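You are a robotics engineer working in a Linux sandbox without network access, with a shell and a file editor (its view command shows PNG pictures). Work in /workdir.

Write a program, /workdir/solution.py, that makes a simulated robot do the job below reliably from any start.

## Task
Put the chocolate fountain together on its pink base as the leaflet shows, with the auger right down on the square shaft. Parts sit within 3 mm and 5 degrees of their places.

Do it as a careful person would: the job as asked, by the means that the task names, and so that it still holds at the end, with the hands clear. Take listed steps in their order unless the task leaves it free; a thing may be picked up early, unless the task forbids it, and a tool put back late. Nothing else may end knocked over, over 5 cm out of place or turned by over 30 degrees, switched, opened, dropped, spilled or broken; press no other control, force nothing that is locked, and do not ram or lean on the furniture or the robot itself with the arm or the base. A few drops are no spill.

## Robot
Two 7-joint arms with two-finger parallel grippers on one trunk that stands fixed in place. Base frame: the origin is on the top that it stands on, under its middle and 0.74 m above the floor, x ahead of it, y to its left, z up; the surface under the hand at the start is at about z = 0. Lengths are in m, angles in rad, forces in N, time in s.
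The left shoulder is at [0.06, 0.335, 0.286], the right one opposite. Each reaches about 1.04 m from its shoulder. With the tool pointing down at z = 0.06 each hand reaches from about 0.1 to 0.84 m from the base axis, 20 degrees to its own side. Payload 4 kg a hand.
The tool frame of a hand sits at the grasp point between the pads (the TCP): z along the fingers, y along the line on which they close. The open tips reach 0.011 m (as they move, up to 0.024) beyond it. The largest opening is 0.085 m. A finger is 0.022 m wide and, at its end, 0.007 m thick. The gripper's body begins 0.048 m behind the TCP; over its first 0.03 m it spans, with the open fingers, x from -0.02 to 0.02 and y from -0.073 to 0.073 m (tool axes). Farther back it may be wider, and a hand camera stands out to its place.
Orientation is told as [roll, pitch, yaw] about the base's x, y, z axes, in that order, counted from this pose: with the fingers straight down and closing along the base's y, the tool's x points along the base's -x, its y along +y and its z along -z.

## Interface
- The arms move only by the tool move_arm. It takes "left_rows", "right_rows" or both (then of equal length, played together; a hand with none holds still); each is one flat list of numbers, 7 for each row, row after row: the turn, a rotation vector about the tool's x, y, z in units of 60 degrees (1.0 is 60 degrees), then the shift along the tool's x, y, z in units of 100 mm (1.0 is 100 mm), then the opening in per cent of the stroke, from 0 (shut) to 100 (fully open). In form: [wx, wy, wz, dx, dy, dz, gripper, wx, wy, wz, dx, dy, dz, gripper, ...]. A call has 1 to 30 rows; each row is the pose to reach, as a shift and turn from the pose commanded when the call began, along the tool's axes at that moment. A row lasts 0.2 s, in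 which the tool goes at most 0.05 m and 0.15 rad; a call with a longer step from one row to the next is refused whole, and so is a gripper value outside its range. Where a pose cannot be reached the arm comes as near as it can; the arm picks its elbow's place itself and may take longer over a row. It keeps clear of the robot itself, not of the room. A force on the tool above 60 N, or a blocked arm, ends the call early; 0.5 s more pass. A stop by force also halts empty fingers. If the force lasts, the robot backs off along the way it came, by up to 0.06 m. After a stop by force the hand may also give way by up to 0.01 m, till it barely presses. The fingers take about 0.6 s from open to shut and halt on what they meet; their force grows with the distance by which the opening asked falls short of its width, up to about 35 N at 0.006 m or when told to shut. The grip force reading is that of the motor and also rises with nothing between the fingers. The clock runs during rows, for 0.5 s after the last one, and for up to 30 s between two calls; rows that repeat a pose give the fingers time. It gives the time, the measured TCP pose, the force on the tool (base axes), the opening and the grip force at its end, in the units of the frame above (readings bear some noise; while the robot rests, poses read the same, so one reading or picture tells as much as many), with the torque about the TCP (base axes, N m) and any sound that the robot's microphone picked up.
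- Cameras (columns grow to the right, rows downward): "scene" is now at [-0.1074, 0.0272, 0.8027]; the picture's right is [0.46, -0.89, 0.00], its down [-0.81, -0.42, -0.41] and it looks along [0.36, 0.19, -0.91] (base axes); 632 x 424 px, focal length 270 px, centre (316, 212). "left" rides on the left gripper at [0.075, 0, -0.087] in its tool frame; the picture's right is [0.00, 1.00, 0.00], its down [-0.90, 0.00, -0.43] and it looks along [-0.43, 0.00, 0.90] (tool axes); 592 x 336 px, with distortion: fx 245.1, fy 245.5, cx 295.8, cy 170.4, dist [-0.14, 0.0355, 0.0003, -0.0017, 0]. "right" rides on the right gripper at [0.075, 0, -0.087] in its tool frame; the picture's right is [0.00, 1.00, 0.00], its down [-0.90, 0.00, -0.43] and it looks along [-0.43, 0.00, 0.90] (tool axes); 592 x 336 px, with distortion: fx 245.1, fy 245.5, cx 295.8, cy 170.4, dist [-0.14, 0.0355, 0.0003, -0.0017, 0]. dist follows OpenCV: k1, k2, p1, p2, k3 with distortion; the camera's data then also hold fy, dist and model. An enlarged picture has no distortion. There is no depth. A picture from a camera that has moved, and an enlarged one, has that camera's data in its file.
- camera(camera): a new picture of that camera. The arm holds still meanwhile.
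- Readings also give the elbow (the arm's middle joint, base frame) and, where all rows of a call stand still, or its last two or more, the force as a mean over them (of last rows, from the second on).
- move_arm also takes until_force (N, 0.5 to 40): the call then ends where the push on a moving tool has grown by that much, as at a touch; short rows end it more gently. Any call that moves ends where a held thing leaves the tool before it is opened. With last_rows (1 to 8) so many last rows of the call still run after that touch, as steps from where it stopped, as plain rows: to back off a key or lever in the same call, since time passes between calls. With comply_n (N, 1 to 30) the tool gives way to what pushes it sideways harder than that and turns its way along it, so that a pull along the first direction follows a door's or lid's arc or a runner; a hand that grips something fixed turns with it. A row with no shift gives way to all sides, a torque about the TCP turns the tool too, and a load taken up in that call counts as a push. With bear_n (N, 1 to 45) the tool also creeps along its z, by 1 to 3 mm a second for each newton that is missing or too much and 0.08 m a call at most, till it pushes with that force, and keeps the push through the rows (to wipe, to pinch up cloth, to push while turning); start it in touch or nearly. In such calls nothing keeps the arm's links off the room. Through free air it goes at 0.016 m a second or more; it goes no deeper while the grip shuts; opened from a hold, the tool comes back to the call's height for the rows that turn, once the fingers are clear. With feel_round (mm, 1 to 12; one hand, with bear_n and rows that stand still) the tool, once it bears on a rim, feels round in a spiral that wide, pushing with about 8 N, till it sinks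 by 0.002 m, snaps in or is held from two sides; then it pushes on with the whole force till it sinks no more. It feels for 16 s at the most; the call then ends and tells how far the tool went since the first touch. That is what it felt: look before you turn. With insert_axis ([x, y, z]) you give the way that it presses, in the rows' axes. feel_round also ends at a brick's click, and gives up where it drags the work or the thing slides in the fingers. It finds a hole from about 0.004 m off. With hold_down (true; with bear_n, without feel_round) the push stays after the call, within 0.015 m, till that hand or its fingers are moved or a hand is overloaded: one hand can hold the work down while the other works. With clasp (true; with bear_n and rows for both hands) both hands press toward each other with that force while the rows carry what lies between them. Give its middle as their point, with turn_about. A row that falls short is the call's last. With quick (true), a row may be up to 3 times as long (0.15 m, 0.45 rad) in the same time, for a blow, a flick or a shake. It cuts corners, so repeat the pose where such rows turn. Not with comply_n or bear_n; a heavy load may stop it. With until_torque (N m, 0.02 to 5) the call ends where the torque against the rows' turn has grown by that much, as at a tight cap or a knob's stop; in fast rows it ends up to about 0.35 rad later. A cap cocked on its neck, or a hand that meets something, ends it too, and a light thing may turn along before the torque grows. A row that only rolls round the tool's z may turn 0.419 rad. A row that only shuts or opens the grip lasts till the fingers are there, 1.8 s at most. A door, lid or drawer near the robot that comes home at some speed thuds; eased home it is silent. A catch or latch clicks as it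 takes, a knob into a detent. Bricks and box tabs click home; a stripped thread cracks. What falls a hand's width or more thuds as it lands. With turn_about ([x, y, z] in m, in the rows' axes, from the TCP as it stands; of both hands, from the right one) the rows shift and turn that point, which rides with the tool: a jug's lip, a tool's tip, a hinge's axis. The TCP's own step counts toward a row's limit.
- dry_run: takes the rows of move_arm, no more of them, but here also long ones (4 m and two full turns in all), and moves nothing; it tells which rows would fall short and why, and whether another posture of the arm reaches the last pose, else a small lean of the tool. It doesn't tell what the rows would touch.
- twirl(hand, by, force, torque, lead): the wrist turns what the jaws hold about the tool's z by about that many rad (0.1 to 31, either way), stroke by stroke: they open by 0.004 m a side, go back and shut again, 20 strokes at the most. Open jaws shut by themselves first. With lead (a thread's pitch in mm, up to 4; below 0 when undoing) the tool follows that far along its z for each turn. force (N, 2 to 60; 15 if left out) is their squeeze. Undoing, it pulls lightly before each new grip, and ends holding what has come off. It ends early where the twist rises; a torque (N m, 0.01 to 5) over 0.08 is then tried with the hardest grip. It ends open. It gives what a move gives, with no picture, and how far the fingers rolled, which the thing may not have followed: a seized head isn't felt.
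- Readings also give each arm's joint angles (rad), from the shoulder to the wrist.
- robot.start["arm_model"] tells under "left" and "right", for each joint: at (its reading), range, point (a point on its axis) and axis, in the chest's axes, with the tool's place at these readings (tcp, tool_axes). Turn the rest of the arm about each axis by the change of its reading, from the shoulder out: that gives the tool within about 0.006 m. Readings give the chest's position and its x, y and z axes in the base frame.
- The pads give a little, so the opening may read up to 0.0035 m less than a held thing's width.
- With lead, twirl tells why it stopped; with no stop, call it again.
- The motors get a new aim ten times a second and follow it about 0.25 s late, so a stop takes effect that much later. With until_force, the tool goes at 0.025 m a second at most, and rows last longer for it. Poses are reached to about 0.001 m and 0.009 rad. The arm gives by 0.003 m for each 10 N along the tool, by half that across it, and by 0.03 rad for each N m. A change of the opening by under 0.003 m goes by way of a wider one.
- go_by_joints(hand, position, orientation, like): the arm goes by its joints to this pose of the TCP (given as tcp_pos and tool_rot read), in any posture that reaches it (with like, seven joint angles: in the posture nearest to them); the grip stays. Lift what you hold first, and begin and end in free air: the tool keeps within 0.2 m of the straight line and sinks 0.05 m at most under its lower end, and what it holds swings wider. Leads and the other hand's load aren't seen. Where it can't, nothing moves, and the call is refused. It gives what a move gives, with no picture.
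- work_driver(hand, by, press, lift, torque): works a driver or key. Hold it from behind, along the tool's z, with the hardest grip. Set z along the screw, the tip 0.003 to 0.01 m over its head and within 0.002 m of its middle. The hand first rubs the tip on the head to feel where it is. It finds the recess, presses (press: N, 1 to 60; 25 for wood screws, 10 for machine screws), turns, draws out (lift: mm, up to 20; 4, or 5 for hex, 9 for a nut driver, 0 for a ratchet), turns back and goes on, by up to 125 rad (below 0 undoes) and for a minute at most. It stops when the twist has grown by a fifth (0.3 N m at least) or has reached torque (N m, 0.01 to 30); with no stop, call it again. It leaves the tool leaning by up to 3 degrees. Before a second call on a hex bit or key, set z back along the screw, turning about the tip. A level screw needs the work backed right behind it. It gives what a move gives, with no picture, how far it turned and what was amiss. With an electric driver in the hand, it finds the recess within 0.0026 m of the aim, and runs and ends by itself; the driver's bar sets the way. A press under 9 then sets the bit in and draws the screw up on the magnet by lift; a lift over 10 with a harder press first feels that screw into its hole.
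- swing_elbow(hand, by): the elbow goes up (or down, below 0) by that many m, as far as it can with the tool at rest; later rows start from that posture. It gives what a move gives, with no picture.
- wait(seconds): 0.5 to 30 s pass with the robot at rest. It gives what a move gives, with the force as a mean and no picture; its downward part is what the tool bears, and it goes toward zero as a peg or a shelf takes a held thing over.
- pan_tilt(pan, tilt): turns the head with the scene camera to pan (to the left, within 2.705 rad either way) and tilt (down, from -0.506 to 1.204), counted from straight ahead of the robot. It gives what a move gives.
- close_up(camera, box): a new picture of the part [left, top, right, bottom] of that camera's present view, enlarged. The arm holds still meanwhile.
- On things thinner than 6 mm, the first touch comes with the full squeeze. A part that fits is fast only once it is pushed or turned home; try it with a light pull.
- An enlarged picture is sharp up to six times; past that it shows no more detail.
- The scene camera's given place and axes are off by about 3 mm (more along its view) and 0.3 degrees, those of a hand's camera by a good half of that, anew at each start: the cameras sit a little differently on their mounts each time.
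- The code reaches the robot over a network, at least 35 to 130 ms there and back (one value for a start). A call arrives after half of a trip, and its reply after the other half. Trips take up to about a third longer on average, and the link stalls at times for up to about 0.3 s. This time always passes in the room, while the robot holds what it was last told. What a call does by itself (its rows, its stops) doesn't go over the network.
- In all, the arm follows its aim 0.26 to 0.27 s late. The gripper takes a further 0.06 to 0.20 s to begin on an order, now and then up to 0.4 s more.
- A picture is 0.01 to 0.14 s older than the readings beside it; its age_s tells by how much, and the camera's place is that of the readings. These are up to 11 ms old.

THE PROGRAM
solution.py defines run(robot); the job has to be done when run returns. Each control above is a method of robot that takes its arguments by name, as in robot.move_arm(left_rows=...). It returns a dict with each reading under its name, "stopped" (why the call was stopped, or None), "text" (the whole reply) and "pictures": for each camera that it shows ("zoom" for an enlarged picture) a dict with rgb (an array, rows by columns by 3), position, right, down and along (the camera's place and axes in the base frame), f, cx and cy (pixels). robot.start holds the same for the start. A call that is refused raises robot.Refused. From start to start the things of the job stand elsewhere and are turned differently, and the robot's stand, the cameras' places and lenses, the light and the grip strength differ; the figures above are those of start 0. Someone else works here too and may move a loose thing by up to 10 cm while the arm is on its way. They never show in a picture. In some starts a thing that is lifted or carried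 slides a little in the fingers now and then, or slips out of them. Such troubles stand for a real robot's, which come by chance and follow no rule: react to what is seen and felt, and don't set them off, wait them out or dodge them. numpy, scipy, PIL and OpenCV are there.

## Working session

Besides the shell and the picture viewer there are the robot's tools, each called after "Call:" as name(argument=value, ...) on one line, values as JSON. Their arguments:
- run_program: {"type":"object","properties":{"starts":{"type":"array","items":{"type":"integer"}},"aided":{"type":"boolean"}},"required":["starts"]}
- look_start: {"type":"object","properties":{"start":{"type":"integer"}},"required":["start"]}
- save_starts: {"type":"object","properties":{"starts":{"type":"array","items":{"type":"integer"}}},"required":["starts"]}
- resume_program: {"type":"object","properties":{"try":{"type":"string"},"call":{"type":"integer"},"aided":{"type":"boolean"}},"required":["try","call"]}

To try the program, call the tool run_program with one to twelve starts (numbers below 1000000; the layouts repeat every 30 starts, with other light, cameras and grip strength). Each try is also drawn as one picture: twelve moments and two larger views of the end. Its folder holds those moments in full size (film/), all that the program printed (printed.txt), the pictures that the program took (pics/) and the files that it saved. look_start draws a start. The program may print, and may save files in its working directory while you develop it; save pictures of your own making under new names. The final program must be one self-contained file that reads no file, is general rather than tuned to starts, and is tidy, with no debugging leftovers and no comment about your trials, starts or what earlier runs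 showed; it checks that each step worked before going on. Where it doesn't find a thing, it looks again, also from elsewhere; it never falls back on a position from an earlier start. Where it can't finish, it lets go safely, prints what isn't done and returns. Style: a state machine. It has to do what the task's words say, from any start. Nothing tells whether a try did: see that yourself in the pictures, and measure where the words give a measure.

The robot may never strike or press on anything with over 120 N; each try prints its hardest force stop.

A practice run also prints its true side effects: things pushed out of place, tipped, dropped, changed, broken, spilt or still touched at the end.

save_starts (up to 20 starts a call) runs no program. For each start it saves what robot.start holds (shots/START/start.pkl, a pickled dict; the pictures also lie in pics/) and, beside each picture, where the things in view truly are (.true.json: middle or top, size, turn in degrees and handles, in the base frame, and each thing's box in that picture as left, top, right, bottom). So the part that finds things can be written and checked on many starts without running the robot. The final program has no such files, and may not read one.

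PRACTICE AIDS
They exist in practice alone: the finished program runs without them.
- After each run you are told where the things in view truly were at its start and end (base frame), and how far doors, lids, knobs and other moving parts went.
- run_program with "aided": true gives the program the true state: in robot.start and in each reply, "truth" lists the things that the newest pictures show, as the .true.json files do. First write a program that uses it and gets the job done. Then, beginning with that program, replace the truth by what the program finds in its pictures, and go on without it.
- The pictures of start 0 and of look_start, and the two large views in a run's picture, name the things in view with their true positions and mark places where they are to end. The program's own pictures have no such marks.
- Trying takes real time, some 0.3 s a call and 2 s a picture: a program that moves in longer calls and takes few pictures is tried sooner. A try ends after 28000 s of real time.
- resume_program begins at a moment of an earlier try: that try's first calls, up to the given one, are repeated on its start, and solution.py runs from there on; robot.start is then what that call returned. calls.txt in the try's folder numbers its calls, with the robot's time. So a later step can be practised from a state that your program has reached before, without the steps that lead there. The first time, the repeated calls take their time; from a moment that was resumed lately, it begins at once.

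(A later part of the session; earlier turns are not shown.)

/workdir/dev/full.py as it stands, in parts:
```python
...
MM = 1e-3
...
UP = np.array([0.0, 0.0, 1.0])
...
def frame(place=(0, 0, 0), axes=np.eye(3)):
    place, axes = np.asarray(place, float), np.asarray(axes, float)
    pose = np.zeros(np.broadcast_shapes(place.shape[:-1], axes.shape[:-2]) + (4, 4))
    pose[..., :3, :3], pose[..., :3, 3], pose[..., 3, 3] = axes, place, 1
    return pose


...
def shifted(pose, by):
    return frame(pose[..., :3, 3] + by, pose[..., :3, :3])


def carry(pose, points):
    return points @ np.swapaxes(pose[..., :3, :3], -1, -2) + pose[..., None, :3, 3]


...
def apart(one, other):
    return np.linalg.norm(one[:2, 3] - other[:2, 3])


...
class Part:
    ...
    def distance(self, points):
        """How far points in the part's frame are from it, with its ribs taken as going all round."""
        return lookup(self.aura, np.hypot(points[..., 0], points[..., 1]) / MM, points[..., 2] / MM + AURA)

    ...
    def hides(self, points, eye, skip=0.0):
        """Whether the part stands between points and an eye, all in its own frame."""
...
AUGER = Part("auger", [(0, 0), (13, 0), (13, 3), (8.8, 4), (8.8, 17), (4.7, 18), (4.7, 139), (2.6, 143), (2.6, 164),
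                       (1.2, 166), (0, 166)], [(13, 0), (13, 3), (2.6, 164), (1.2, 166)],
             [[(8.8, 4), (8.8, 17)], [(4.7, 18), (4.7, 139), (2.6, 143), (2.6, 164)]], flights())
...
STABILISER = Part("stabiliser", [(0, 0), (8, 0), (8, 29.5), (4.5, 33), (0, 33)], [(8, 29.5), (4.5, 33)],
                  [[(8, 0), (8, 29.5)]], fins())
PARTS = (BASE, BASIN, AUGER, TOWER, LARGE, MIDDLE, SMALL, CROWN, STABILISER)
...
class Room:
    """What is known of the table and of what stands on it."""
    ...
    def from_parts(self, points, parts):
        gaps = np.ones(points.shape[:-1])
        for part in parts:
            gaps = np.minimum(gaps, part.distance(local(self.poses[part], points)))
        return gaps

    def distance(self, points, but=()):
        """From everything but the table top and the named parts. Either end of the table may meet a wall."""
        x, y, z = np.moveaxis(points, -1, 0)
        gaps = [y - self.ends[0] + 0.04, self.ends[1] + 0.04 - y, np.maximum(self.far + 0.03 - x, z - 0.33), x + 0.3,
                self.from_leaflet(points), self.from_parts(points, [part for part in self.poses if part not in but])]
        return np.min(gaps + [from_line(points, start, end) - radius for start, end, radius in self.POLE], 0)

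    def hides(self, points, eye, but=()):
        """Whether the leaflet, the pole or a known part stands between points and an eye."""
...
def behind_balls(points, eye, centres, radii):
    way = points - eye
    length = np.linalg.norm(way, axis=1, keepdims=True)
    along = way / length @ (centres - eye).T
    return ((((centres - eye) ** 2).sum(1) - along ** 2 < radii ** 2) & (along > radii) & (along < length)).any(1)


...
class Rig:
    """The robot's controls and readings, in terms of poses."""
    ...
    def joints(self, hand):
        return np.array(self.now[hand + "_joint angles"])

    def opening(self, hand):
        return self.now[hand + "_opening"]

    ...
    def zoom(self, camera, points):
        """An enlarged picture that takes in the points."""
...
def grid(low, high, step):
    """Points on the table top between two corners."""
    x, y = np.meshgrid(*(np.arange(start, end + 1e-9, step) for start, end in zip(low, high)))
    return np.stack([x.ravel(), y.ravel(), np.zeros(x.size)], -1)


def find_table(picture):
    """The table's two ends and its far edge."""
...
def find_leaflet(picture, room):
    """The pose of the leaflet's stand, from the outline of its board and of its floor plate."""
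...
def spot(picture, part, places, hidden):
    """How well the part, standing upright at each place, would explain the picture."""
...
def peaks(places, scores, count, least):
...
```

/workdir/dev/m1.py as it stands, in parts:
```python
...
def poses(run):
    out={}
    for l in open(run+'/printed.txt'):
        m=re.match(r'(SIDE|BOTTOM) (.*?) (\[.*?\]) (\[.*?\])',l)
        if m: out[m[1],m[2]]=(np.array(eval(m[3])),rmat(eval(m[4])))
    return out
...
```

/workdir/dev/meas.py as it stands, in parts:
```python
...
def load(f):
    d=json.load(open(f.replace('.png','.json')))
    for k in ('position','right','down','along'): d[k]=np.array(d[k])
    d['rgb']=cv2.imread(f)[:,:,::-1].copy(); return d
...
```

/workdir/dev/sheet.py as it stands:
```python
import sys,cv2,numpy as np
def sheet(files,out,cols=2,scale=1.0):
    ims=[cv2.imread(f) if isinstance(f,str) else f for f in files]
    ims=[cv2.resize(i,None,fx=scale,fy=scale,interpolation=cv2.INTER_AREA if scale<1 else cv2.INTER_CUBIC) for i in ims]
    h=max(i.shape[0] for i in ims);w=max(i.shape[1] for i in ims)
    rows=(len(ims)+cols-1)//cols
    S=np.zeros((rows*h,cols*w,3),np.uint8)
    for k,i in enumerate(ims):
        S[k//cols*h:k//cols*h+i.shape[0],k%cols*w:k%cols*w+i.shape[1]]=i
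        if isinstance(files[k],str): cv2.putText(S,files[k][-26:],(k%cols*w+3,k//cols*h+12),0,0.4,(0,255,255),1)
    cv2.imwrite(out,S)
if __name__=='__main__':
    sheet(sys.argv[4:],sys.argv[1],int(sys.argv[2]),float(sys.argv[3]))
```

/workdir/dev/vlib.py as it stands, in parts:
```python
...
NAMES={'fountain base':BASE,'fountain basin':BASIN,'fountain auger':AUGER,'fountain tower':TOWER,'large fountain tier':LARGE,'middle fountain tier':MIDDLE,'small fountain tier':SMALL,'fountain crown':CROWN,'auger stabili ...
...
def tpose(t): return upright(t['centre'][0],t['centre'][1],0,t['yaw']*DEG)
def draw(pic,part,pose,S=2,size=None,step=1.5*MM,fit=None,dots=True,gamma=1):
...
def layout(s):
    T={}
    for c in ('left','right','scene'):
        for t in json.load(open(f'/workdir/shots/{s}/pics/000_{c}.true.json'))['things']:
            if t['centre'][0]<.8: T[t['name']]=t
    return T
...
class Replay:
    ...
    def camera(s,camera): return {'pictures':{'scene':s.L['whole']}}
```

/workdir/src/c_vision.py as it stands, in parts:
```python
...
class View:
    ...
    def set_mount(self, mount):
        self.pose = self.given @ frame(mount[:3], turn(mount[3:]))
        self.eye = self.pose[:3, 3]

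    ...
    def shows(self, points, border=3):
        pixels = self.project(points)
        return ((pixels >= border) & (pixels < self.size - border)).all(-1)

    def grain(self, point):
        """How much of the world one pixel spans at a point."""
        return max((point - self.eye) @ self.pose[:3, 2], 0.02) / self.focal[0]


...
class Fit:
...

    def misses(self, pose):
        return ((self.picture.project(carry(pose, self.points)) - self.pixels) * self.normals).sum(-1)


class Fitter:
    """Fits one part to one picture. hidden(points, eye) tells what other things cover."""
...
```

```bash
cd /workdir && cat src/f_plan.py src/g_find.py
```

```text
# ---------------------------------------------------------------- planning

HOVER = 0.09
OVER = 0.014
REST = np.array([0, -0.3, 0, 0.85, 0, 0.95, 0])
LIFTS = np.array([0.03, 0.06, 0.1, 0.15, 0.2, 0.3])


def spread_for(step):
    return min(STROKE, step.width * MM + 0.03)


def righting(pose):
    return unit(np.cross(pose[:3, 2], UP)) * lean_of(pose)


def stood_up(pose):
    return frame(pose[:3, 3], turn(righting(pose)) @ pose[:3, :3])


@dataclass
class Target:
    """Where a part is to sit, and whether its yaw matters (in quarter turns)."""
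    pose: np.ndarray
    keyed: bool

    def holds(self, pose):
        return apart(pose, self.pose) < 0.04 and pose[2, 3] > 0.04


@dataclass
class Plan:
    """Which hand fetches a part, how it grasps it, and its posture where it hovers before that."""
    hand: str
    grasp: np.ndarray
    joints: np.ndarray
    cost: float


class Planner:
    """Chooses postures and paths by trying many at random."""

    def __init__(self, rig, room):
        self.rig, self.room = rig, room
        self.random = np.random.default_rng(1)

    def postures(self, hand, tools):
        """A posture for each tool pose, from a random start, and whether it reaches the pose with room to spare."""
        arm = self.rig.arms[hand]
        seeds = self.random.normal((0, 0.5, 0, 1.6, 0, 0.9, 0), (0.5, 0.3, 0.6, 0.3, 0.9, 0.9, 1.4), (len(tools), 7))
        way = tools[:, :3, 3] - arm.foot
        seeds[:, 0] += np.arctan2(way[:, 1], way[:, 0]) * arm.axes[0, 2]
        joints, left = arm.solve(np.clip(seeds, arm.low + 0.3, arm.high - 0.3), tools, 22)
        return joints, (left < 0.002) & (arm.freedom(joints) > 0.1)

    def from_robot(self, hand, points, rested):
        """From both arms' columns and from the other arm, as it stands or at rest."""
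        tool, joints, _ = self.rig.arms[other(hand)].forward(REST if rested else self.rig.joints(other(hand)))
        corners = [joints[1], joints[3], joints[5], tool[:3, 3]]
        limbs = list(zip(corners, corners[1:], (0.065, 0.065, 0.1)))
        limbs += [(arm.foot, arm.foot + 0.3 * UP, 0.06) for arm in self.rig.arms.values()]
        return np.min([from_line(points, start, end) - radius for start, end, radius in limbs], 0)

    def clearance(self, hand, joints, opening, near=(), gone=(), rested=False):
        """The arm's least gap from room and robot, and that from the table and from the parts it works on."""
        centres, radii = self.rig.arms[hand].balls(joints, opening)
        gaps = self.room.distance(centres, near + gone)
        upper = len(radii) - LINK_BALLS // 2
        gaps[..., :upper] = np.minimum(gaps[..., :upper], self.from_robot(hand, centres[..., :upper, :], rested))
        palm = slice(PAD_BALLS, -LINK_BALLS - 2)
        folded = np.linalg.norm(centres[..., palm, None, :] - centres[..., None, upper:, :], axis=-1).min(-1)
        gaps[..., palm] = np.minimum(gaps[..., palm], folded - radii[-1])
        close = np.minimum(centres[..., 2] - self.room.floor(), self.room.from_parts(centres, near)) - radii
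        return (gaps - radii).min(-1), close[..., PAD_BALLS if near else 0:upper].min(-1)

    def gap(self, hand, joints):
        return np.minimum(*self.clearance(hand, joints, self.rig.opening(hand)))

    def route(self, hand, goal):
        """Postures between which the empty arm can go straight in its joints, from where it is to the goal."""
        arm, ends = self.rig.arms[hand], np.array([self.rig.joints(hand), goal])
        raised = [arm.solve(ends, shifted(arm.forward(ends)[0], rise * UP), 8)[0] for rise in (0.06, 0.15, 0.28)]
        weights = self.random.dirichlet((1, 1, 0.7), 40)
        between = weights @ np.vstack([ends, REST]) + self.random.normal(0, 0.25, (40, 7))
        nodes = np.vstack([ends] + raised + [between])
        nodes = nodes[(np.arange(len(nodes)) < 2) | ((arm.freedom(nodes) > 0.05) & (self.gap(hand, nodes) > 0.01))]
        lengths = np.linalg.norm((nodes[:, None] - nodes) * (1, 1, 0.7, 0.8, 0.4, 0.5, 0.2), axis=-1) + 0.1
        start_gap, goal_gap = self.gap(hand, ends) - 0.003

        @lru_cache(None)
        def gaps(one, two):
            share = np.linspace(0, 1, int(lengths[one, two] / 0.03) + 2)[:, None]
            return self.gap(hand, nodes[one] + share * (nodes[two] - nodes[one]))

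        def free(one, two, margin):
            gone = np.linspace(0, lengths[one, two], len(gaps(one, two)))
            needed = np.minimum(start_gap + 0.1 * gone if one == 0 else margin, goal_gap + 0.1 * gone[::-1] if two == 1 else margin)
            return (gaps(one, two) >= np.minimum(needed, margin)).all()

        for margin in (0.045, 0.025, 0.01):
            costs = lengths.copy()
            for _ in range(70):
                before = shortest_path(costs, indices=0, return_predecessors=True)[1]
                if before[1] < 0:
                    break
                path = [1]
                while path[0] != 0:
                    path.insert(0, before[path[0]])
                blocked = next((leg for leg in zip(path, path[1:]) if not free(*leg, margin)), None)
                if blocked is None:
                    return nodes[path]
                costs[blocked] = 0
        return None

    def views(self, hand, point, ranges, slants=(0, 40), count=400):
        """Free postures whose camera sees a point from these ranges and slants; their cameras' poses and costs."""
        draw = self.random.uniform
        tilt = draw(-10, 50, count) * DEG
        axes = about_z(draw(-np.pi, np.pi, count)) @ turn(np.multiply.outer(tilt, (0, 1, 0))) @ FINGERS_DOWN
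        sight = unit(np.stack([draw(-0.4, 0.4, count), draw(-0.35, -0.05, count), np.ones(count)], -1))
        eyes = frame(axes=axes) @ self.rig.lenses[hand]
        way = (eyes[:, :3, :3] @ sight[..., None])[..., 0]
        eyes[:, :3, 3] = point - way * draw(*ranges, (count, 1))
        slant = np.arccos(-way[:, 2]) / DEG
        eyes = eyes[(slant > slants[0]) & (slant < slants[1])]
        arm, tools = self.rig.arms[hand], eyes @ np.linalg.inv(self.rig.lenses[hand])
        here = self.rig.joints(hand)
        near, left = arm.solve(np.tile(here, (len(tools), 1)), tools, 22)
        joints, fine = self.postures(hand, tools)
        joints, eyes = np.vstack([near, joints]), np.vstack([eyes, eyes])
        fine = np.append((left < 0.002) & (arm.freedom(near) > 0.1), fine)
        joints, eyes = joints[fine], eyes[fine]
        costs = 3 * dread(self.gap(hand, joints) - 0.015, 0.04) + dread(arm.freedom(joints), 0.4)
        costs += 0.3 * np.linalg.norm((joints - here) * (1, 1, 1, 1, 0.7, 0.7, 0.3), axis=1)
        fine = np.isfinite(costs)
        return joints[fine], eyes[fine], costs[fine]

    def flights(self, hand, step, start, axis, sweeps, lifts):
        """Paths of a part's pose: lifted, set upright, then carried round the shoulder to above the axis."""
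        part, foot = step.part, self.rig.arms[hand].foot
        lean, middle = lean_of(start), part.middle(start)
        ends = np.array([middle[:2], axis[:2, 3]]) - foot[:2]
        radii, angles = np.hypot(*ends.T), np.arctan2(ends[:, 1], ends[:, 0])
        share = np.linspace(0, 1, 19)
        places = foot + polar(np.interp(share, (0, 1), radii), np.interp(share, (0, 1), angles), 0)
        near = np.linalg.norm(places[:, :2] - axis[:2, 3], axis=1) - part.radius - BASIN.radius
        entry = step.entry * MM + OVER
        lifts = np.maximum(lifts, carry(start, part.skin)[:, 2].min() + 0.02 if near[0] > 0 else 0)[:, None]
        feet = lifts + np.maximum(entry - lifts, 0) * np.clip(1 - (near - 0.01) / 0.1, 0, 1)
        leans = np.linspace(0, 1, 2 + int(lean / 0.2))
        standing = turn(np.multiply.outer(leans, righting(start))) @ start[:3, :3]
        halves = abs(standing[:, 2, 2]) * part.height / 2 + np.sin(lean * (1 - leans)) * part.radius
        rises = middle[2] + np.multiply.outer(feet[:, 0] + halves[0] - middle[2], (0, 0.1, 0.3, 0.6))
        legs = [frame(places[0] + rises[..., None] * UP, start[:3, :3]),
                frame(places[0] + (feet[:, :1] + halves)[..., None] * UP, standing),
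                frame(places + (feet + part.height / 2)[..., None] * UP, about_z(np.outer(sweeps, share)) @ standing[-1])[:, 1:]]
        return np.concatenate(legs, 1) @ upright(0, 0, -part.height / 2)

    def sweeps(self, hand, start, target, count):
        """Random turns about the vertical for the way to the target; where that is keyed, such as end in its yaw."""
        foot = self.rig.arms[hand].foot
        one, two = (np.arctan2(*(pose[:3, 3] - foot)[1::-1]) for pose in (start, target.pose))
        sweeps = (two - one) * self.random.uniform(0, 1, count) + self.random.normal(0, 0.9, count)
        if target.keyed:
            sweeps += wrap(yaw_of(target.pose) - yaw_of(stood_up(start)) - sweeps, np.pi / 2)
        return sweeps

    def deliveries(self, hand, step, joints, grasp, start, target, stack):
        """Draws a way for each posture and grasp. Gives the part's flights, and what each costs up to the hand's retreat."""
        arm, part = self.rig.arms[hand], step.part
        flights = self.flights(hand, step, start, target.pose, self.sweeps(hand, start, target, len(joints)),
                               self.random.choice(LIFTS, len(joints), p=(0.25, 0.25, 0.15, 0.15, 0.1, 0.1)))
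        last = flights[:, -1:]
        drops = np.multiply.outer(step.seat * MM - last[:, 0, 2, 3], np.linspace(0.2, 1, 5))
        tools = np.concatenate([flights, shifted(last, drops[..., None] * UP)], 1) @ grasp[:, None]
        postures, fine = arm.track(joints, np.concatenate([tools, backed(tools[:, -1:], np.array([0.5, 1]) * HOVER)], 1))
        strides = np.diff(postures, axis=1) * (1, 1, 1, 1, 1, 1, 0.4)
        rough = (arm.strain(postures) + 0.12 * np.linalg.norm(strides, axis=-1).sum(1)
                 + 3 * np.maximum(abs(strides).max((1, 2)) - 0.3, 0) + 3 * flights[:, 4, 2, 3])
        if part is AUGER:
            rough += dread(arm.high[6] - abs(postures[:, -3, 6]), 1.2) * 3
        rough[~fine] = np.inf
        costs = np.full(len(joints), np.inf)
        best = np.argsort(rough)[:np.isfinite(rough).sum()]
        for batch in (best[first:first + 40] for first in range(0, len(best), 40)):
            if costs.min() < rough[batch[0]] + 0.3:
                break
            far, close = self.clearance(hand, postures[batch], step.width * MM + 0.008, stack, (part,), True)
            skin = carry(flights[batch, 4:], part.skin)
            load = np.minimum(self.room.distance(skin, stack + (part,)), self.from_robot(hand, skin, True))
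            costs[batch] = (rough[batch] + 4 * dread(far.min(1) - 0.003, 0.03) + dread(close.min(1), 0.008)
                            + 4 * dread(load.min((1, 2)) - 0.008, 0.03)
                            + dread(self.room.from_parts(skin, stack).min((1, 2)) - 0.006, 0.006))
        return flights, costs

    def delivery(self, hand, step, grasp, target, stack):
        """The best flight for the part that the hand holds, or None."""
        joints, start = self.rig.joints(hand), self.rig.tool(hand) @ np.linalg.inv(grasp)
        flights, costs = self.deliveries(hand, step, np.tile(joints, (150, 1)), np.tile(grasp, (150, 1, 1)), start, target, stack)
        return flights[costs.argmin()] if np.isfinite(costs.min()) else None

    def fetch(self, hand, step, target, stack, count):
        """The best way that this hand has of grasping the part such that it can also put it on."""
        arm, part, start = self.rig.arms[hand], step.part, self.room.poses[step.part]
        least, best, most = np.array(step.tilts) * DEG
        tilts = np.where(self.random.random(count) < 0.3, best, self.random.uniform(least, most, count))
        yaws = self.random.uniform(-np.pi, np.pi, count)
        grasp = grasps(step, yaws - wrap(yaws, part.period) if part is BASIN else yaws, tilts)
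        balls = hand_balls(spread_for(step))
        centres = carry(start @ grasp, balls[:, :3])
        free = (np.minimum(self.room.distance(centres, (part,)), centres[..., 2]) > balls[:, 3]).all(1)
        grasp, tilts = grasp[free], tilts[free]
        joints, fine = self.postures(hand, start @ grasp)
        grasp, tilts = grasp[fine], tilts[fine]
        postures, fine = arm.track(joints[fine], backed((start @ grasp)[:, None], np.linspace(0, HOVER, 4)))
        far, close = self.clearance(hand, postures, spread_for(step), (part,) + (stack if target.holds(start) else ()), (), True)
        costs = (4 * dread(far.min(1) - 0.003, 0.03) + dread(close.min(1), 0.008) + 1.2 * abs(tilts - best)
                 + arm.strain(postures))
        costs[~fine] = np.inf
        if not np.isfinite(costs).any():
            return Plan(hand, None, None, np.inf)
        odds = np.exp(costs.min() - costs)
        drawn = self.random.choice(len(costs), count // 2, p=odds / odds.sum())
        totals = costs[drawn] + self.deliveries(hand, step, postures[drawn, 0], grasp[drawn], start, target, stack)[1]
        choice = drawn[totals.argmin()]
        return Plan(hand, grasp[choice], postures[choice, -1], totals.min())


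# ---------------------------------------------------------------- finding things

def grid(low, high, step):
    """Points on the table top between two corners."""
    x, y = np.meshgrid(*(np.arange(start, end + 1e-9, step) for start, end in zip(low, high)))
    return np.stack([x.ravel(), y.ravel(), np.zeros(x.size)], -1)


def find_table(picture):
    """The table's two ends and its far edge."""
    places = grid((0.0, -1.0), (0.9, 1.0), 0.01)
    green = places[(picture.table_at(places) > 0.5) & picture.shows(places)]
    if len(green) < 1500:
        return None
    ys, along = np.unique(green[:, 1].round(2), return_counts=True)
    xs, across = np.unique(green[:, 0].round(2), return_counts=True)
    return (ys[along > 12].min(), ys[along > 12].max()), xs[across > 20].max()


def find_leaflet(picture, room):
    """The pose of the leaflet's stand, from the outline of its board and of its floor plate."""
    front, top, back = room.LEAFLET[:3] * (0, 1, 1)
    side, share = np.array([0.21, 0, 0]), np.linspace(0.06, 0.94, 7)[:, None]
    points, ways, outward = [], [], []
    for end in (top, back):
        rise = unit(end - front)
        for start, stop, out in ((front - side, front + side, -rise), (end - side, end + side, rise),
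                                 (front - side, end - side, -unit(side)), (front + side, end + side, unit(side))):
            points += list(start + share * (stop - start))
            ways += [unit(stop - start)] * len(share)
            outward += [out] * len(share)
    points, ways, outward = map(np.array, (points, ways, outward))

    def ranked(poses, width):
        contrast = picture.table_at(carry(poses, points + width * outward)) - picture.table_at(carry(poses, points - width * outward))
        edges = Edges(picture, 1, 0.5 + width / 0.008).agreement(*picture.trace(poses, points, ways))
        scores = (contrast + edges).mean(-1)
        return poses[np.argsort(-scores)], scores.max()

    places = grid((0.05, room.ends[0] + 0.1), (room.far, room.ends[1] - 0.1), 0.015)
    places = places[picture.table_at(places) < 0.5]
    poses = upright(places[:, :1], places[:, 1:2], 0, np.arange(0, 360, 5) * DEG).reshape(-1, 4, 4)
    poses = poses[picture.table_at(carry(poses, grid((-0.18, -0.07), (0.18, 0.07), 0.07))).mean(-1) < 0.15]
    if not len(poses):
        return None
    ticks = np.linspace(-1, 1, 7)
    nudges = upright(*(v.ravel() for v in np.meshgrid(ticks * 0.01, ticks * 0.01, 0, ticks * 3 * DEG)))
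    poses, score = ranked((ranked(poses, 0.016)[0][:12, None] @ nudges).reshape(-1, 4, 4), 0.006)
    return poses[0] if score > 0.4 else None


@lru_cache(None)
def template(part, slant, distance):
    """A part's edges for an eye on the x side, and points just inside and just outside its outline."""
    eye = polar(distance * np.sin(slant), 0, distance * np.cos(slant) + part.height / 2)
    points, ways, ribbed = part.edges(eye, 2.5 * MM)
    outward = polar(1, np.linspace(0, 2 * np.pi, 16, endpoint=False), 0) @ turn((0, slant, 0)).T
    rim = points[(outward @ points.T).argmax(1)]
    rim, outward = np.vstack([rim, (rim + np.roll(rim, 1, 0)) / 2]), np.vstack([outward, outward])
    kept = np.flatnonzero(~ribbed | (part in (AUGER, STABILISER)))
    kept = kept[np.linspace(0, len(kept) - 1, min(len(kept), 90)).astype(int)]
    inner = rim - 0.005 * outward
    if part in (AUGER, STABILISER):
        inner = polar(0.004, np.arange(12) * 2.4, np.linspace(0.1, 0.8, 12) * part.height)
    return points[kept], ways[kept], inner, rim + 0.005 * outward


def spot(picture, part, places, hidden):
    """How well the part, standing upright at each place, would explain the picture."""
    edges = Edges(picture, picture.grain(places.mean(0)) / (1.5 * MM), 0.8)
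    brightness = picture.tones.mean(-1)
    core = polar(0.3 * part.radius, np.arange(5) * 2.4, np.linspace(0.2, 0.9, 5) * part.height)
    sights = picture.eye - places - UP * part.height / 2
    slants = np.round(np.arccos(unit(sights)[:, 2]) / 0.08) * 0.08
    distance = 2 ** np.round(np.log2(np.linalg.norm(sights, axis=1).mean()))
    scores = np.zeros(len(places))
    likely = (picture.table_at(places[:, None] + core).mean(1) < 0.85) & picture.shows(places + UP * part.height / 2, 8)
    likely[likely] = ~hidden(places[likely] + UP * part.height * 0.6, picture.eye)
    for slant in np.unique(slants[likely]):
        chosen = np.flatnonzero(likely & (slants == slant))
        points, ways, inner, outer = template(part, slant, distance)
        poses = frame(places[chosen], about_z(np.arctan2(sights[chosen, 1], sights[chosen, 0])))
        inner, outer = (np.moveaxis(picture.project(carry(poses, v)), -1, 0) for v in (inner, outer))
        agreement = edges.agreement(*picture.trace(poses, points, ways)).mean(1)
        if part is STABILISER:
            agreement += np.clip(lookup(brightness, *outer).mean(1) - lookup(brightness, *inner).mean(1), 0, 0.6)
        if part is BASE:
            agreement *= np.clip(-lookup(picture.hue, *inner).mean(1) / 0.2 - 0.7, 0, 1)
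        filled, alone = 1 - lookup(picture.green, *inner).mean(1), lookup(picture.green, *outer).mean(1)
        scores[chosen] = (agreement + 0.3 * filled) * (0.4 + 0.6 * alone)
    return scores


def peaks(places, scores, count, least):
    scores, found = scores.copy(), []
    while len(found) < count and scores.max() > least:
        found.append((scores.max(), places[scores.argmax()]))
        scores[np.linalg.norm(places - found[-1][1], axis=1) < 0.025] = 0
    return found
```

```bash
cd /workdir && cat dev/e7.py dev/vlib.py dev/t9.py dev/t4.py dev/build.sh; ls runs; ls runs/013_start0* ; ls shots | head -30
```

```text
import pickle
def run(robot):
    rig=Rig(robot); room=Room(); room.ends=(-.4,.4); room.far=.7; pl=Planner(rig,room); truth={t['name']:t for t in robot.start['truth'] if t['centre'][0]<.8}
    for h in HANDS:
        T=rig.tool(h); rig.follow(h,[shifted(T,UP*(.36-T[2,3]))],.04)
        y=rig.arms[h].balls(rig.joints(h),.085)[0][:,1]; room.ends=(min(room.ends[0],y.min()-.06),max(room.ends[1],y.max()+.06))
    for h in HANDS:
        r=pl.route(h,REST); ok=all(rig.swing(h,q) for q in r[1:]); print(h,len(r),ok,(rig.joints(h)-REST).round(2),rig.now['time'])
    rig.turn_head(0,1.1); whole=rig.wholes['scene']; truth.update({t['name']:t for t in rig.now['truth'] if t['centre'][0]<.8})
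    v=rig.view('scene'); px=v.project(np.array([[x,y,z] for x in (0.02,.7) for y in (-.7,.75) for z in (0,.17)]))
    tiles=[]
    for u in range(0,632,126):
        for w in range(0,424,85):
            if u+126>px[:,0].min() and u<px[:,0].max() and w+85>px[:,1].min() and w<px[:,1].max() and u<600:
                tiles.append(rig.call('close_up',camera='scene',box=[u,w,u+127,min(424,w+85)])['pictures']['zoom'])
    pickle.dump(dict(whole=whole,tiles=tiles,truth=truth,now={k:v for k,v in rig.now.items() if k!='pictures'},start=robot.start),open('log.pkl','wb'))
import sys,pickle,time,json,glob
sys.path.insert(0,'/workdir/dev')
from full import *
from sheet import sheet
np.set_printoptions(precision=3,suppress=True,linewidth=170)
NAMES={'fountain base':BASE,'fountain basin':BASIN,'fountain auger':AUGER,'fountain tower':TOWER,'large fountain tier':LARGE,'middle fountain tier':MIDDLE,'small fountain tier':SMALL,'fountain crown':CROWN,'auger stabiliser':STABILISER}
def nothing(p,e): return np.zeros(len(p),bool)
def tpose(t): return upright(t['centre'][0],t['centre'][1],0,t['yaw']*DEG)
def draw(pic,part,pose,S=2,size=None,step=1.5*MM,fit=None,dots=True,gamma=1):
    pts,ways,rib=part.edges(carry(np.linalg.inv(pose),pic.eye[None])[0],step)
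    px=pic.project(carry(pose,pts))
    lo=px.min(0)-8; hi=px.max(0)+8
    if size: S=size/(hi-lo).max()
    M=np.array([[S,0,-lo[0]*S],[0,S,-lo[1]*S]])
    im=cv2.warpAffine(np.ascontiguousarray(pic.rgb[:,:,::-1]),M,tuple(((hi-lo)*S).astype(int).tolist()),flags=cv2.INTER_CUBIC)
    if gamma!=1: im=(255*(im/255.)**(1/gamma)).astype(np.uint8)
    if dots:
        for p,r in zip((px-lo)*S,rib): cv2.circle(im,tuple((p*16).astype(int).tolist()),10,(0,255,255) if r else (0,0,255),-1,cv2.LINE_AA,4)
    return im
def label(im,s,y=12):
    cv2.putText(im,s,(3,y),0,.42,(0,0,0),3); cv2.putText(im,s,(3,y),0,.42,(255,255,255),1); return im
_init=Picture.__init__
def _keep(s,d,m): _init(s,d,m); s.rgb=d['rgb']
Picture.__init__=_keep
def layout(s):
    T={}
    for c in ('left','right','scene'):
        for t in json.load(open(f'/workdir/shots/{s}/pics/000_{c}.true.json'))['things']:
            if t['centre'][0]<.8: T[t['name']]=t
    return T
def emulate(L,box):
    W=L['whole']; l,t,r,b=box; k=632/(r-l); H=round((b-t)*k); out=np.zeros((H,632,3),np.uint8)
    for T in L['tiles']:
        m=T['f']/W['f']; s=k/m; rgb=T['rgb']
        if s<.9: rgb=cv2.GaussianBlur(rgb,(0,0),.55/s)
        ox=(W['cx']-l)*k-T['cx']*s+(s-1)/2; oy=(W['cy']-t)*k-T['cy']*s+(s-1)/2
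        M=np.array([[s,0,ox],[0,s,oy]]); im=cv2.warpAffine(rgb,M,(632,H),borderMode=cv2.BORDER_REPLICATE)
        mask=cv2.warpAffine(np.ones(rgb.shape[:2],np.uint8)*255,M,(632,H))>60; out[mask]=im[mask]
    return dict(W,rgb=out,f=W['f']*k,cx=(W['cx']-l)*k,cy=(W['cy']-t)*k)
class Replay:
    def __init__(s,L): s.L=L; s.start=dict(L['now'],arm_model=L['start']['arm_model'],pictures=dict(L['start']['pictures'],scene=L['whole'])); s.n=0
    def close_up(s,camera,box): s.n+=1; return {'pictures':{'zoom':emulate(s.L,box)}}
    def camera(s,camera): return {'pictures':{'scene':s.L['whole']}}
from vlib import *
for f in sorted(glob.glob('runs/013_*/log.pkl')):
    L=pickle.load(open(f,'rb')); rig=Rig(Replay(L)); room=Room(); pic=rig.picture('scene'); t=time.time()
    room.ends,room.far=find_table(pic); room.leaflet=find_leaflet(pic,room); T=tpose(L['truth']['leaflet'])
    print(f[9:16],np.round(room.ends,2),room.far,None if room.leaflet is None else ((room.leaflet-T)[:2,3]*1000,round(wrap(yaw_of(room.leaflet)-yaw_of(T))/DEG,1)),f'{time.time()-t:.1f}')
    B=[rig.arms[h].balls(rig.joints(h),.085) for h in HANDS]; C=np.vstack([b[0] for b in B]+[[a.foot+UP*z] for a in rig.arms.values() for z in (0.03,.1,.17,.24)]); R=np.concatenate([b[1]*.85 for b in B]+[[.05]*8])
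    hid=lambda p,e: room.hides(p,e)|behind_balls(p,e,C,R)
    ys=np.linspace(*room.ends,4); pics=[]; t=time.time()
    for a,b in zip(ys,ys[1:]):
        P=grid((0.03,a),(room.far-.1,b),.003); P=P[room.distance(P+UP*.01)>.015]; pics.append((rig.zoom('scene',np.vstack([P,P+.16*UP])),P))
    o=''
    for n,part in NAMES.items():
        P=np.vstack([p for _,p in pics]); S=np.concatenate([spot(z,part,p,hid) for z,p in pics]); pk=peaks(P,S,5,0)
        if n not in L['truth']: o+=f' {part.name[:5]} ?/{pk[0][0]:.2f}'; continue
        c=np.array(L['truth'][n]['centre'][:2]); d=[np.linalg.norm(p[:2]-c) for _,p in pk]; k=int(np.argmin(d))
        o+=f' {part.name[:5]} '+(f'#{k} {pk[k][0]:.2f}/{pk[1 if k==0 else 0][0]:.2f}' if d[k]<.02 else f'MISS/{pk[0][0]:.2f}')
    print('   ',o,f'{time.time()-t:.1f}')
# BA with ring dims
from vlib import *
D=[dict(d,s=s) for s in (7,17) for d in pickle.load(open(f'runs/011_start{s}/log.pkl','rb'))]
mounts,P0=pickle.load(open('dev/cal.pkl','rb'))
for d in D:
    d['part']=NAMES[d['name']]; d['P']=Picture(d['pic'],mounts[d['s'],d['cam']]); d['T']=tpose(d['truth']); d['k']=(d['s'],d['name'],d['cam'])
    F=Fitter(d['P'],d['part'],d['T'],nothing); T=P0[d['s'],d['name']]
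    d['fit']=F.standing(T,.0015) if d['part'] is AUGER else F.refine(F.search(T,.0015),(.01,.01,0,0,0,0),ribs=d['part'] is STABILISER)
keys=list(dict.fromkeys(d['k'] for d in D)); mk=list(mounts)
tags={}
for d in D:
    p=d['fit'].points/MM; r=np.hypot(p[:,0],p[:,1]); t=np.full(len(p),-1)
    for w in d['part'].walls:
        at,_=stroke(w,.2); on=np.hypot(r[:,None]-at[:,0],p[:,2:]-at[:,1]).min(1)<.12
        t[on]=tags.setdefault((d['part'].name,'wall',round(float(w[0][0]),1),round(float(w[0][1]),1)),len(tags))
    for R,Z in d['part'].rings: t[np.hypot(r-R,p[:,2]-Z)<1e-3]=tags.setdefault((d['part'].name,'ring',R,Z),len(tags))
    d['t']=t; d['rad']=unit(p*[1,1,0])
n0=24+2*len(keys); N=n0+2*len(tags)
def one(d,v,extra=(0,0)):
    i=mk.index((d['s'],d['cam'])); j=keys.index(d['k']); f=d['fit']
    d['P'].set_mount(v[6*i:6*i+6]); T=f.pose.copy(); T[:2,3]=d['T'][:2,3]+v[24+2*j:26+2*j]+extra
    o=np.vstack([v[n0:].reshape(-1,2),[0,0]])[d['t']]
    m=((d['P'].project(carry(T,f.points+d['rad']*o[:,:1]+UP*o[:,1:]))-f.pixels)*f.normals).sum(-1)*d['P'].grain(T[:3,3])/MM
    return m/.3*np.sqrt(20/len(m))
top={k:abs(k[3]-[p for p in PARTS if p.name==k[0]][0].height/MM)<.01 or k[1]=='wall' for k in tags}
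sig=np.array([[1e-3,1e-4 if top[k] else 1.5e-3] for k in tags]).ravel()
def res(v): return np.concatenate([one(d,v) for d in D]+[v[:24]/np.tile([.002]*3+[.004]*3,4),v[24:n0]/.003,v[n0:]/sig])
r=least_squares(res,np.zeros(N),x_scale=1e-3,max_nfev=5); v=r.x
for i,k in enumerate(mk): mounts[k]=v[6*i:6*i+6]; print(k,mounts[k]*1000)
P={}
for j,k in enumerate(keys):
    ds=[d for d in D if d['k']==k]; T=ds[0]['T'].copy(); T[:2,3]+=v[24+2*j:26+2*j]; P[k[:2]]=T
    print(k,T[:2,3],v[24+2*j:26+2*j]*1000,np.array([np.linalg.norm(least_squares(lambda e:one(d,v,e),[0,0],x_scale=1e-3).x)*1000 for d in ds]).round(2))
for k,i in tags.items(): print(k,(v[n0+2*i:n0+2*i+2]*1000+k[2:]).round(1),sum((d['t']==i).sum() for d in D))
pickle.dump((mounts,P),open('dev/cal.pkl','wb'))
#!/bin/sh
cd /workdir && cat src/*.py > dev/full.py && python -m py_compile dev/full.py
002_start0
003_start0
004_start0
005_start0
005_start11
006_start6
006_start9
007_start6
008_start0
009_start0
010_start17
010_start7
011_start17
011_start7
012_start0
012_start11
013_start0
013_start11
013_start32
013_start35
013_start39
013_start4
013_start63
013_start66
013_start70
013_start8
calls.txt
film
film.png
log.pkl
pics
printed.txt
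solution.py
0
1
10
11
12
13
14
15
16
17
18
19
2
3
4
5
6
7
8
9
```

View /workdir/start0/pics/000_scene.png

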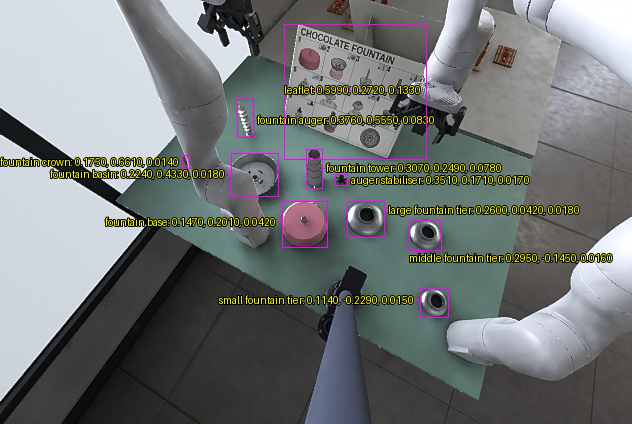

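```bash
cd /workdir && python - <<'E'
import pickle
L=pickle.load(open('runs/013_start0/log.pkl','rb'))
for k,v in list(L['truth'].items())[:3]: print(v)
print(L['now'].keys()); print(L['now']['text'][:1500])
print(L['start']['arm_model']['left']['range'])
E
cat runs/013_start0/calls.txt | head -8 | cut -c1-200; cat dev/sheet.py; grep -h -i "stopped\|ended" -r runs/*/printed.txt | sort | uniq -c | sort -rn | head -8 | cut -c1-250
```

```text
{'name': 'fountain base', 'centre': [0.147, 0.201, 0.042], 'size': [0.14, 0.14, 0.084], 'yaw': -1.0, 'tilt': 0, 'foot_top_z': [0.0, 0.084]}
{'name': 'fountain basin', 'centre': [0.224, 0.433, 0.018], 'size': [0.164, 0.164, 0.036], 'yaw': 81.0, 'tilt': 0, 'foot_top_z': [0.0, 0.036]}
{'name': 'fountain auger', 'centre': [0.376, 0.555, 0.083], 'size': [0.026, 0.026, 0.166], 'yaw': -59.0, 'tilt': 0, 'foot_top_z': [0.0, 0.166]}
dict_keys(['stopped', 'text', 'time', 'left_tcp_pos', 'left_tool_rot', 'left_force', 'left_torque', 'left_opening', 'left_grip_force', 'left_joint angles', 'left_elbow', 'right_tcp_pos', 'right_tool_rot', 'right_force', 'right_torque', 'right_opening', 'right_grip_force', 'right_joint angles', 'right_elbow', 'chest position', 'chest axes', 'head pan, tilt', 'truth', 'arm_model', "left joints allow a turn about the tool's z of", "right joints allow a turn about the tool's z of", 'taken', '4.98 times; it has an f, cx and cy of its own'])
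4.98 times; it has an f, cx and cy of its own
[[-3.05433, 3.05433], [-2.19911, 2.19911], [-3.05433, 3.05433], [0.03491, 2.53073], [-3.05433, 3.05433], [-2.04204, 2.04204], [-3.05433, 3.05433]]
1 0.8 s move_arm
2 1.8 s move_arm
3 6.2 s go_by_joints
4 10.7 s go_by_joints
5 15.2 s go_by_joints
6 19.3 s go_by_joints
7 20.7 s pan_tilt
8 20.7 s camera
import sys,cv2,numpy as np
def sheet(files,out,cols=2,scale=1.0):
    ims=[cv2.imread(f) if isinstance(f,str) else f for f in files]
    ims=[cv2.resize(i,None,fx=scale,fy=scale,interpolation=cv2.INTER_AREA if scale<1 else cv2.INTER_CUBIC) for i in ims]
    h=max(i.shape[0] for i in ims);w=max(i.shape[1] for i in ims)
    rows=(len(ims)+cols-1)//cols
    S=np.zeros((rows*h,cols*w,3),np.uint8)
    for k,i in enumerate(ims):
        S[k//cols*h:k//cols*h+i.shape[0],k%cols*w:k%cols*w+i.shape[1]]=i
        if isinstance(files[k],str): cv2.putText(S,files[k][-26:],(k%cols*w+3,k//cols*h+12),0,0.4,(0,255,255),1)
    cv2.imwrite(out,S)
if __name__=='__main__':
    sheet(sys.argv[4:],sys.argv[1],int(sys.argv[2]),float(sys.argv[3]))
      1 {'stopped': None, 'text': 'time: 0.0\nleft_tcp_pos: [0.4023, 0.5126, 0.335]\nleft_tool_rot: [0.0, 0.0, 0.0]\nleft_force: [0.3, 0.0, -0.7]\nleft_torque: [0.01, 0.02, 0.0]\nleft_opening: 0.0853\nleft_grip_force: 0.1\nleft_joint angles: [-0.08, 
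      1 {'stopped': None, 'text': '2.83 times; it has an f, cx and cy of its own', '2.83 times; it has an f, cx and cy of its own': '', 'truth': [{'name': 'fountain base', 'centre': [0.147, 0.201, 0.042], 'size': [0.14, 0.14, 0.084], 'yaw': -1.0, 'ti
      1 t98.0 l [0.4555, 0.3202, 0.04] [0.0, 0.001, 1.572] F [0.5, 0.0, 1.9] T [0.01, 0.02, -0.02] o 0.0428 35.9 q [-0.012, 0.628, -0.044, 2.019, 0.052, 0.494, 1.499] stopped in row 1 (left hand): the force on the tool changed by as much as was asked
      1 t77.7 l [0.3077, 0.2496, 0.1463] [0.0, 0.002, 1.571] F [-0.4, -0.2, -1.4] T [-0.02, -0.02, -0.02] o 0.0397 33.2 q [-0.003, 0.173, -0.354, 2.304, 0.094, 0.675, 1.152] stopped in row 1 (left hand): the force on the tool changed by as much as wa
      1 t67.1 l [0.3006, 0.3701, 0.0427] [0.002, -0.002, 1.569] F [0.0, -0.6, -0.4] T [-0.01, -0.03, -0.02] o 0.0466 35.5 q [-0.154, 0.466, 0.021, 2.499, -0.047, 0.178, 1.791] stopped in row 1 (left hand): the force on the tool changed by as much as 
      1 t49.6 l [0.3008, 0.3707, 0.0426] [0.002, 0.0, 1.573] F [0.6, 0.5, 0.6] T [0.0, -0.04, -0.04] o 0.0466 36.3 q [-0.099, 0.466, 0.094, 2.501, -0.227, 0.183, 1.977] stopped in row 1 (left hand): the force on the tool passed its limit at 60 N (the
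      1 t47.5 l [0.376, 0.5555, 0.1478] [0.0, 0.005, 1.574] F [-0.1, 0.4, 0.1] T [-0.02, 0.07, 0.0] o 0.026 34.6 q [-0.602, 0.393, 0.031, 1.941, -0.023, 0.812, 2.213] stopped in row 1 (left hand): the force on the tool changed by as much as was asked
      1 t37.8 l [0.4265, 0.1353, 0.0443] [0.0, 0.0, 1.564] F [-0.3, -0.8, 0.7] T [0.02, -0.05, 0.02] o 0.0531 36.2 q [0.354, 0.654, -0.187, 1.95, 0.215, 0.557, 0.892] stopped in row 1 (left hand): the force on the tool changed by as much as was asked
```

```bash
cd /workdir && cat > src/h_eyes.py <<'E'
class Eyes:
    """Finds the parts, measures them, and learns how the cameras sit on their mounts."""

    def __init__(self, rig, room):
        self.rig, self.room = rig, room

    def blocker(self, but=()):
        """A test of what the robot and the known things hide from an eye."""
        balls = [arm.balls(self.rig.joints(hand), self.rig.opening(hand)) for hand, arm in self.rig.arms.items()]
        balls += [(arm.foot + np.outer((0.03, 0.1, 0.17, 0.24), UP), np.full(4, 0.058)) for arm in self.rig.arms.values()]
        centres, radii = map(np.concatenate, zip(*balls))
        return lambda points, eye: self.room.hides(points, eye, but) | behind_balls(points, eye, centres, 0.85 * radii)

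    def in_sight(self, camera, part, pose):
        """The share of a part that nothing hides from a camera."""
        view, points = self.rig.view(camera), carry(pose, part.skin)
        return (view.shows(points) & ~self.blocker((part,))(points, view.eye)).mean()

    def fitter(self, camera, part, pose, reach):
        """Takes an enlarged picture of all that lies within reach of a part's pose."""
        points = carry(pose, part.skin)[:, None] + reach * np.vstack([np.eye(3), -np.eye(3)])
        return Fitter(self.rig.zoom(camera, points.reshape(-1, 3)), part, pose, self.blocker((part,)))

    def standing(self, camera, part, pose, reach):
        fit = self.fitter(camera, part, pose, reach).standing(pose, reach)
        return fit if fit.sound() else None

    def free_places(self, low, high, step):
        places = grid(np.maximum(low, (0.0, self.room.ends[0])), np.minimum(high, (self.room.far, self.room.ends[1])), step)
        return places[self.room.distance(places + 0.01 * UP) > 0.012]

    def scan(self, camera, tiles, parts):
        """Looks for parts at the places of some tiles, the likeliest first, and enters those that it finds."""
        hidden, guesses = self.blocker(), []
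        for places in filter(len, tiles):
            picture = self.rig.zoom(camera, np.vstack([places, places + AUGER.height * UP]))
            for part in parts:
                guesses += [(score, part, place) for score, place in peaks(places, spot(picture, part, places, hidden), 3, 0.3)]
        for _, part, place in sorted(guesses, key=lambda guess: -guess[0]):
            core = place + UP * np.linspace(0.2, 0.8, 4)[:, None] * part.height
            if (part in self.room.poses or self.room.from_parts(core, self.room.poses).min() < part.radius - 0.01
                    or self.blocker()(core, self.rig.view(camera).eye).all()):
                continue
            fit = self.standing(camera, part, frame(place), 0.005)
            if fit:
                self.room.poses[part] = fit.pose

    def scan_table(self, parts):
        cuts = np.linspace(*self.room.ends, 4)
        self.scan("scene", [self.free_places((0, low), (1, high), 0.003) for low, high in zip(cuts, cuts[1:])], parts)

    def calibrate(self, camera, fits):
        """Finds the mount that makes all fits of one standing part agree. Gives its pose and the worst misfit."""
        start = fits[0].pose

        def misses(guess):
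            for fit in fits:
                fit.picture.set_mount(guess[:6])
                pose = frame(start[:3, 3] + np.append(guess[6:], 0), fit.pose[:3, :3])
                yield fit.misses(pose) * fit.picture.grain(pose[:3, 3])

        def residuals(guess):
            return np.concatenate([miss / (0.07 * MM * np.sqrt(len(miss))) for miss in misses(guess)]
                                  + [guess[:6] / np.repeat((0.002, 0.003), 3)])

        best = least_squares(residuals, np.zeros(8), x_scale=MM, max_nfev=8).x
        self.rig.mounts[camera] = best[:6]
        return shifted(start, np.append(best[6:], 0)), max(np.sqrt((miss ** 2).mean()) for miss in misses(best))


E
python - <<'E'
import re
p='/workdir/src/c_vision.py'; s=open(p).read()
s=s.replace('''    def misses(self, pose):
''','''    def sound(self):
        return self.match > 0.42 and self.cover > 0.25

    def misses(self, pose):
''')
open(p,'w').write(s)
E
sh dev/build.sh; cat > dev/t10.py <<'E'
from vlib import *
import full
log=[]
_st=Eyes.standing
def st(s,camera,part,pose,reach):
    f=s.fitter(camera,part,pose,reach).standing(pose,reach); log.append((part,f)); return f if f.sound() else None
Eyes.standing=st
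for f in sorted(glob.glob('runs/013_*/log.pkl')):
    L=pickle.load(open(f,'rb')); rig=Rig(Replay(L)); room=Room(); pic=rig.picture('scene'); t=time.time(); log.clear()
    room.ends,room.far=find_table(pic); room.leaflet=find_leaflet(pic,room); E=Eyes(rig,room); E.scan_table(PARTS)
    T={NAMES[n]:tpose(v) for n,v in L['truth'].items() if n in NAMES}; T.update({NAMES[n]:tpose(v) for n,v in layout(int(f[14:-8])%30).items() if n in NAMES and NAMES[n] not in T})
    print(f[9:16],f'{time.time()-t:.0f}s',' '.join(f"{p.name[:3]}{'' if p in T and apart(x.pose,T[p])<.02 else '!'}{x.match:.2f}/{x.cover:.1f}" for p,x in log),'| missing',[(p.name,round(E.in_sight('scene',p,T[p]),2) if p in T else '?') for p in PARTS if p not in room.poses], 'err',max(apart(room.poses[p],T[p]) for p in room.poses if p in T).round(4))
E
python dev/t10.py
```

```text
start0/ 22s lar0.49/1.0 sma0.72/1.0 mid0.69/1.0 sta0.64/1.0 tow0.56/1.0 bas0.55/1.0 aug0.50/1.0 bas0.60/0.7 | missing [('crown', np.float64(0.0))] err 0.0034
start11 24s lar0.73/1.0 mid0.60/1.0 sma0.65/1.0 bas0.56/1.0 bas0.70/1.0 cro0.56/1.0 sta!0.12/1.0 aug0.49/1.0 sta!0.08/1.0 sta!0.07/1.0 sta!0.07/1.0 tow0.50/1.0 sta!0.06/1.0 sta!0.08/0.9 sta!0.09/1.0 | missing [('stabiliser', np.float64(0.0))] err 0.0066
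start32 29s mid0.70/1.0 sma0.63/1.0 lar0.65/1.0 cro0.68/0.8 bas0.68/1.0 sta!0.13/1.0 sta0.64/1.0 bas0.79/0.6 tow0.48/1.0 aug!0.18/1.0 aug!0.16/0.9 aug!0.10/0.3 aug!0.16/1.0 aug!0.13/1.0 aug!0.16/1.0 aug!0.15/1.0 | missing [('auger', np.float64(0.0))] err 0.0045
start35 23s mid0.56/1.0 bas0.46/1.0 lar0.52/1.0 sma0.57/1.0 cro0.50/1.0 sta!0.05/1.0 sta!0.03/1.0 sta0.66/1.0 bas0.50/1.0 aug0.45/1.0 tow!0.14/1.0 tow!0.14/1.0 tow!0.09/0.5 tow!0.23/0.4 tow!0.24/0.2 tow!0.14/0.4 | missing [('tower', np.float64(0.06))] err 0.0062
start39 21s bas0.51/1.0 lar0.59/1.0 mid0.75/1.0 sma0.74/1.0 sta0.68/1.0 cro0.52/1.0 bas0.60/1.0 tow0.55/1.0 aug0.51/0.9 | missing [] err 0.0021
start4/ 19s lar0.74/1.0 bas0.71/1.0 mid0.70/1.0 cro0.57/1.0 sta!0.19/1.0 sta0.27/1.0 sta!0.10/1.0 aug0.51/1.0 bas0.48/1.0 sta!0.14/1.0 sta!0.16/1.0 sta!0.18/0.8 tow0.43/1.0 sma!0.15/1.0 | missing [('small tier', np.float64(0.53)), ('stabiliser', np.float64(1.0))] err 0.0077
start63 29s lar0.73/1.0 bas0.47/1.0 mid0.66/1.0 sma0.65/1.0 sta0.65/1.0 cro0.52/1.0 bas0.70/1.0 tow0.56/1.0 aug!0.31/0.1 aug!0.14/1.0 aug!0.21/0.5 aug!0.13/1.0 aug!0.12/0.8 aug!0.00/0.1 aug!0.13/0.9 aug!0.06/1.0 | missing [('auger', np.float64(0.24))] err 0.0061
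start66 22s lar0.67/1.0 bas0.48/1.0 sma0.66/1.0 mid0.60/1.0 sta!0.05/1.0 sta!0.05/1.0 sta!0.15/1.0 sta!0.27/1.0 bas0.65/1.0 aug0.48/1.0 tow0.50/1.0 cro!0.15/1.0 sta!0.09/1.0 | missing [('crown', '?'), ('stabiliser', np.float64(1.0))] err 0.0095
start70 21s lar0.56/1.0 sma0.65/1.0 sta0.54/1.0 cro0.52/1.0 bas0.51/1.0 mid0.71/0.9 bas0.68/1.0 aug0.48/1.0 tow0.48/1.0 | missing [] err 0.0052
start8/ 31s bas0.58/1.0 mid0.74/1.0 sma0.75/1.0 lar0.59/1.0 cro0.55/1.0 sta0.66/1.0 bas0.72/1.0 aug!0.16/0.9 aug!0.18/1.0 aug!0.16/1.0 aug!0.12/1.0 tow!0.25/0.2 tow!0.27/0.5 aug!0.15/0.9 aug!0.16/0.7 tow!0.17/0.5 aug!0.10/1.0 aug!0.05/1.0 | missing [('auger', np.float64(0.0)), ('tower', np.float64(0.0))] err 0.0022
```

```bash
cd /workdir && sed -i 's/self.match > 0.42 and self.cover > 0.25/self.match > 0.36 and self.cover > 0.25/' src/c_vision.py && sh dev/build.sh && cat > dev/t11.py <<'E'
from vlib import *
ims=[]
for s in (4,66):
    L=pickle.load(open(f'runs/013_start{s}/log.pkl','rb')); rig=Rig(Replay(L)); room=Room(); pic=rig.picture('scene')
    room.ends,room.far=find_table(pic); room.leaflet=find_leaflet(pic,room); E=Eyes(rig,room)
    T=tpose(L['truth']['auger stabiliser'])
    cuts = np.linspace(*room.ends, 4)
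    for low,high in zip(cuts,cuts[1:]):
        if low<T[1,3]<high:
            P=E.free_places((0,low),(1,high),.003); z=rig.zoom('scene',np.vstack([P,P+.166*UP])); S=spot(z,STABILISER,P,E.blocker())
            print([(round(a,2),((b-T[:3,3])*1000).round()[:2]) for a,b in peaks(P,S,6,0)])
    for r in (.005,.012):
        f=E.fitter('scene',STABILISER,T,r).standing(T,r); print(f.match,(f.pose-T)[:2,3]*1000); ims.append(draw(f.picture,STABILISER,f.pose,size=300,gamma=1.5))
sheet(ims,'pics/a.png',4)
E
python dev/t11.py
```

```text
[(np.float64(0.74), array([-9., 13.])), (np.float64(0.67), array([-12., -95.])), (np.float64(0.59), array([-222.,   19.])), (np.float64(0.5), array([ 6., -8.])), (np.float64(0.49), array([-219.,   46.])), (np.float64(0.47), array([171., 109.]))]
0.5715494917818286 [-2.643  4.544]
0.5715494917818286 [-2.643  4.544]
[(np.float64(0.7), array([-15.,   7.])), (np.float64(0.53), array([111., 127.])), (np.float64(0.47), array([ 486., -113.])), (np.float64(0.47), array([-237.,   -2.])), (np.float64(0.46), array([105., 100.])), (np.float64(0.45), array([ 9., -2.]))]
0.6000733973886363 [-0.227  6.678]
0.5968235665895553 [-0.229  6.677]
```

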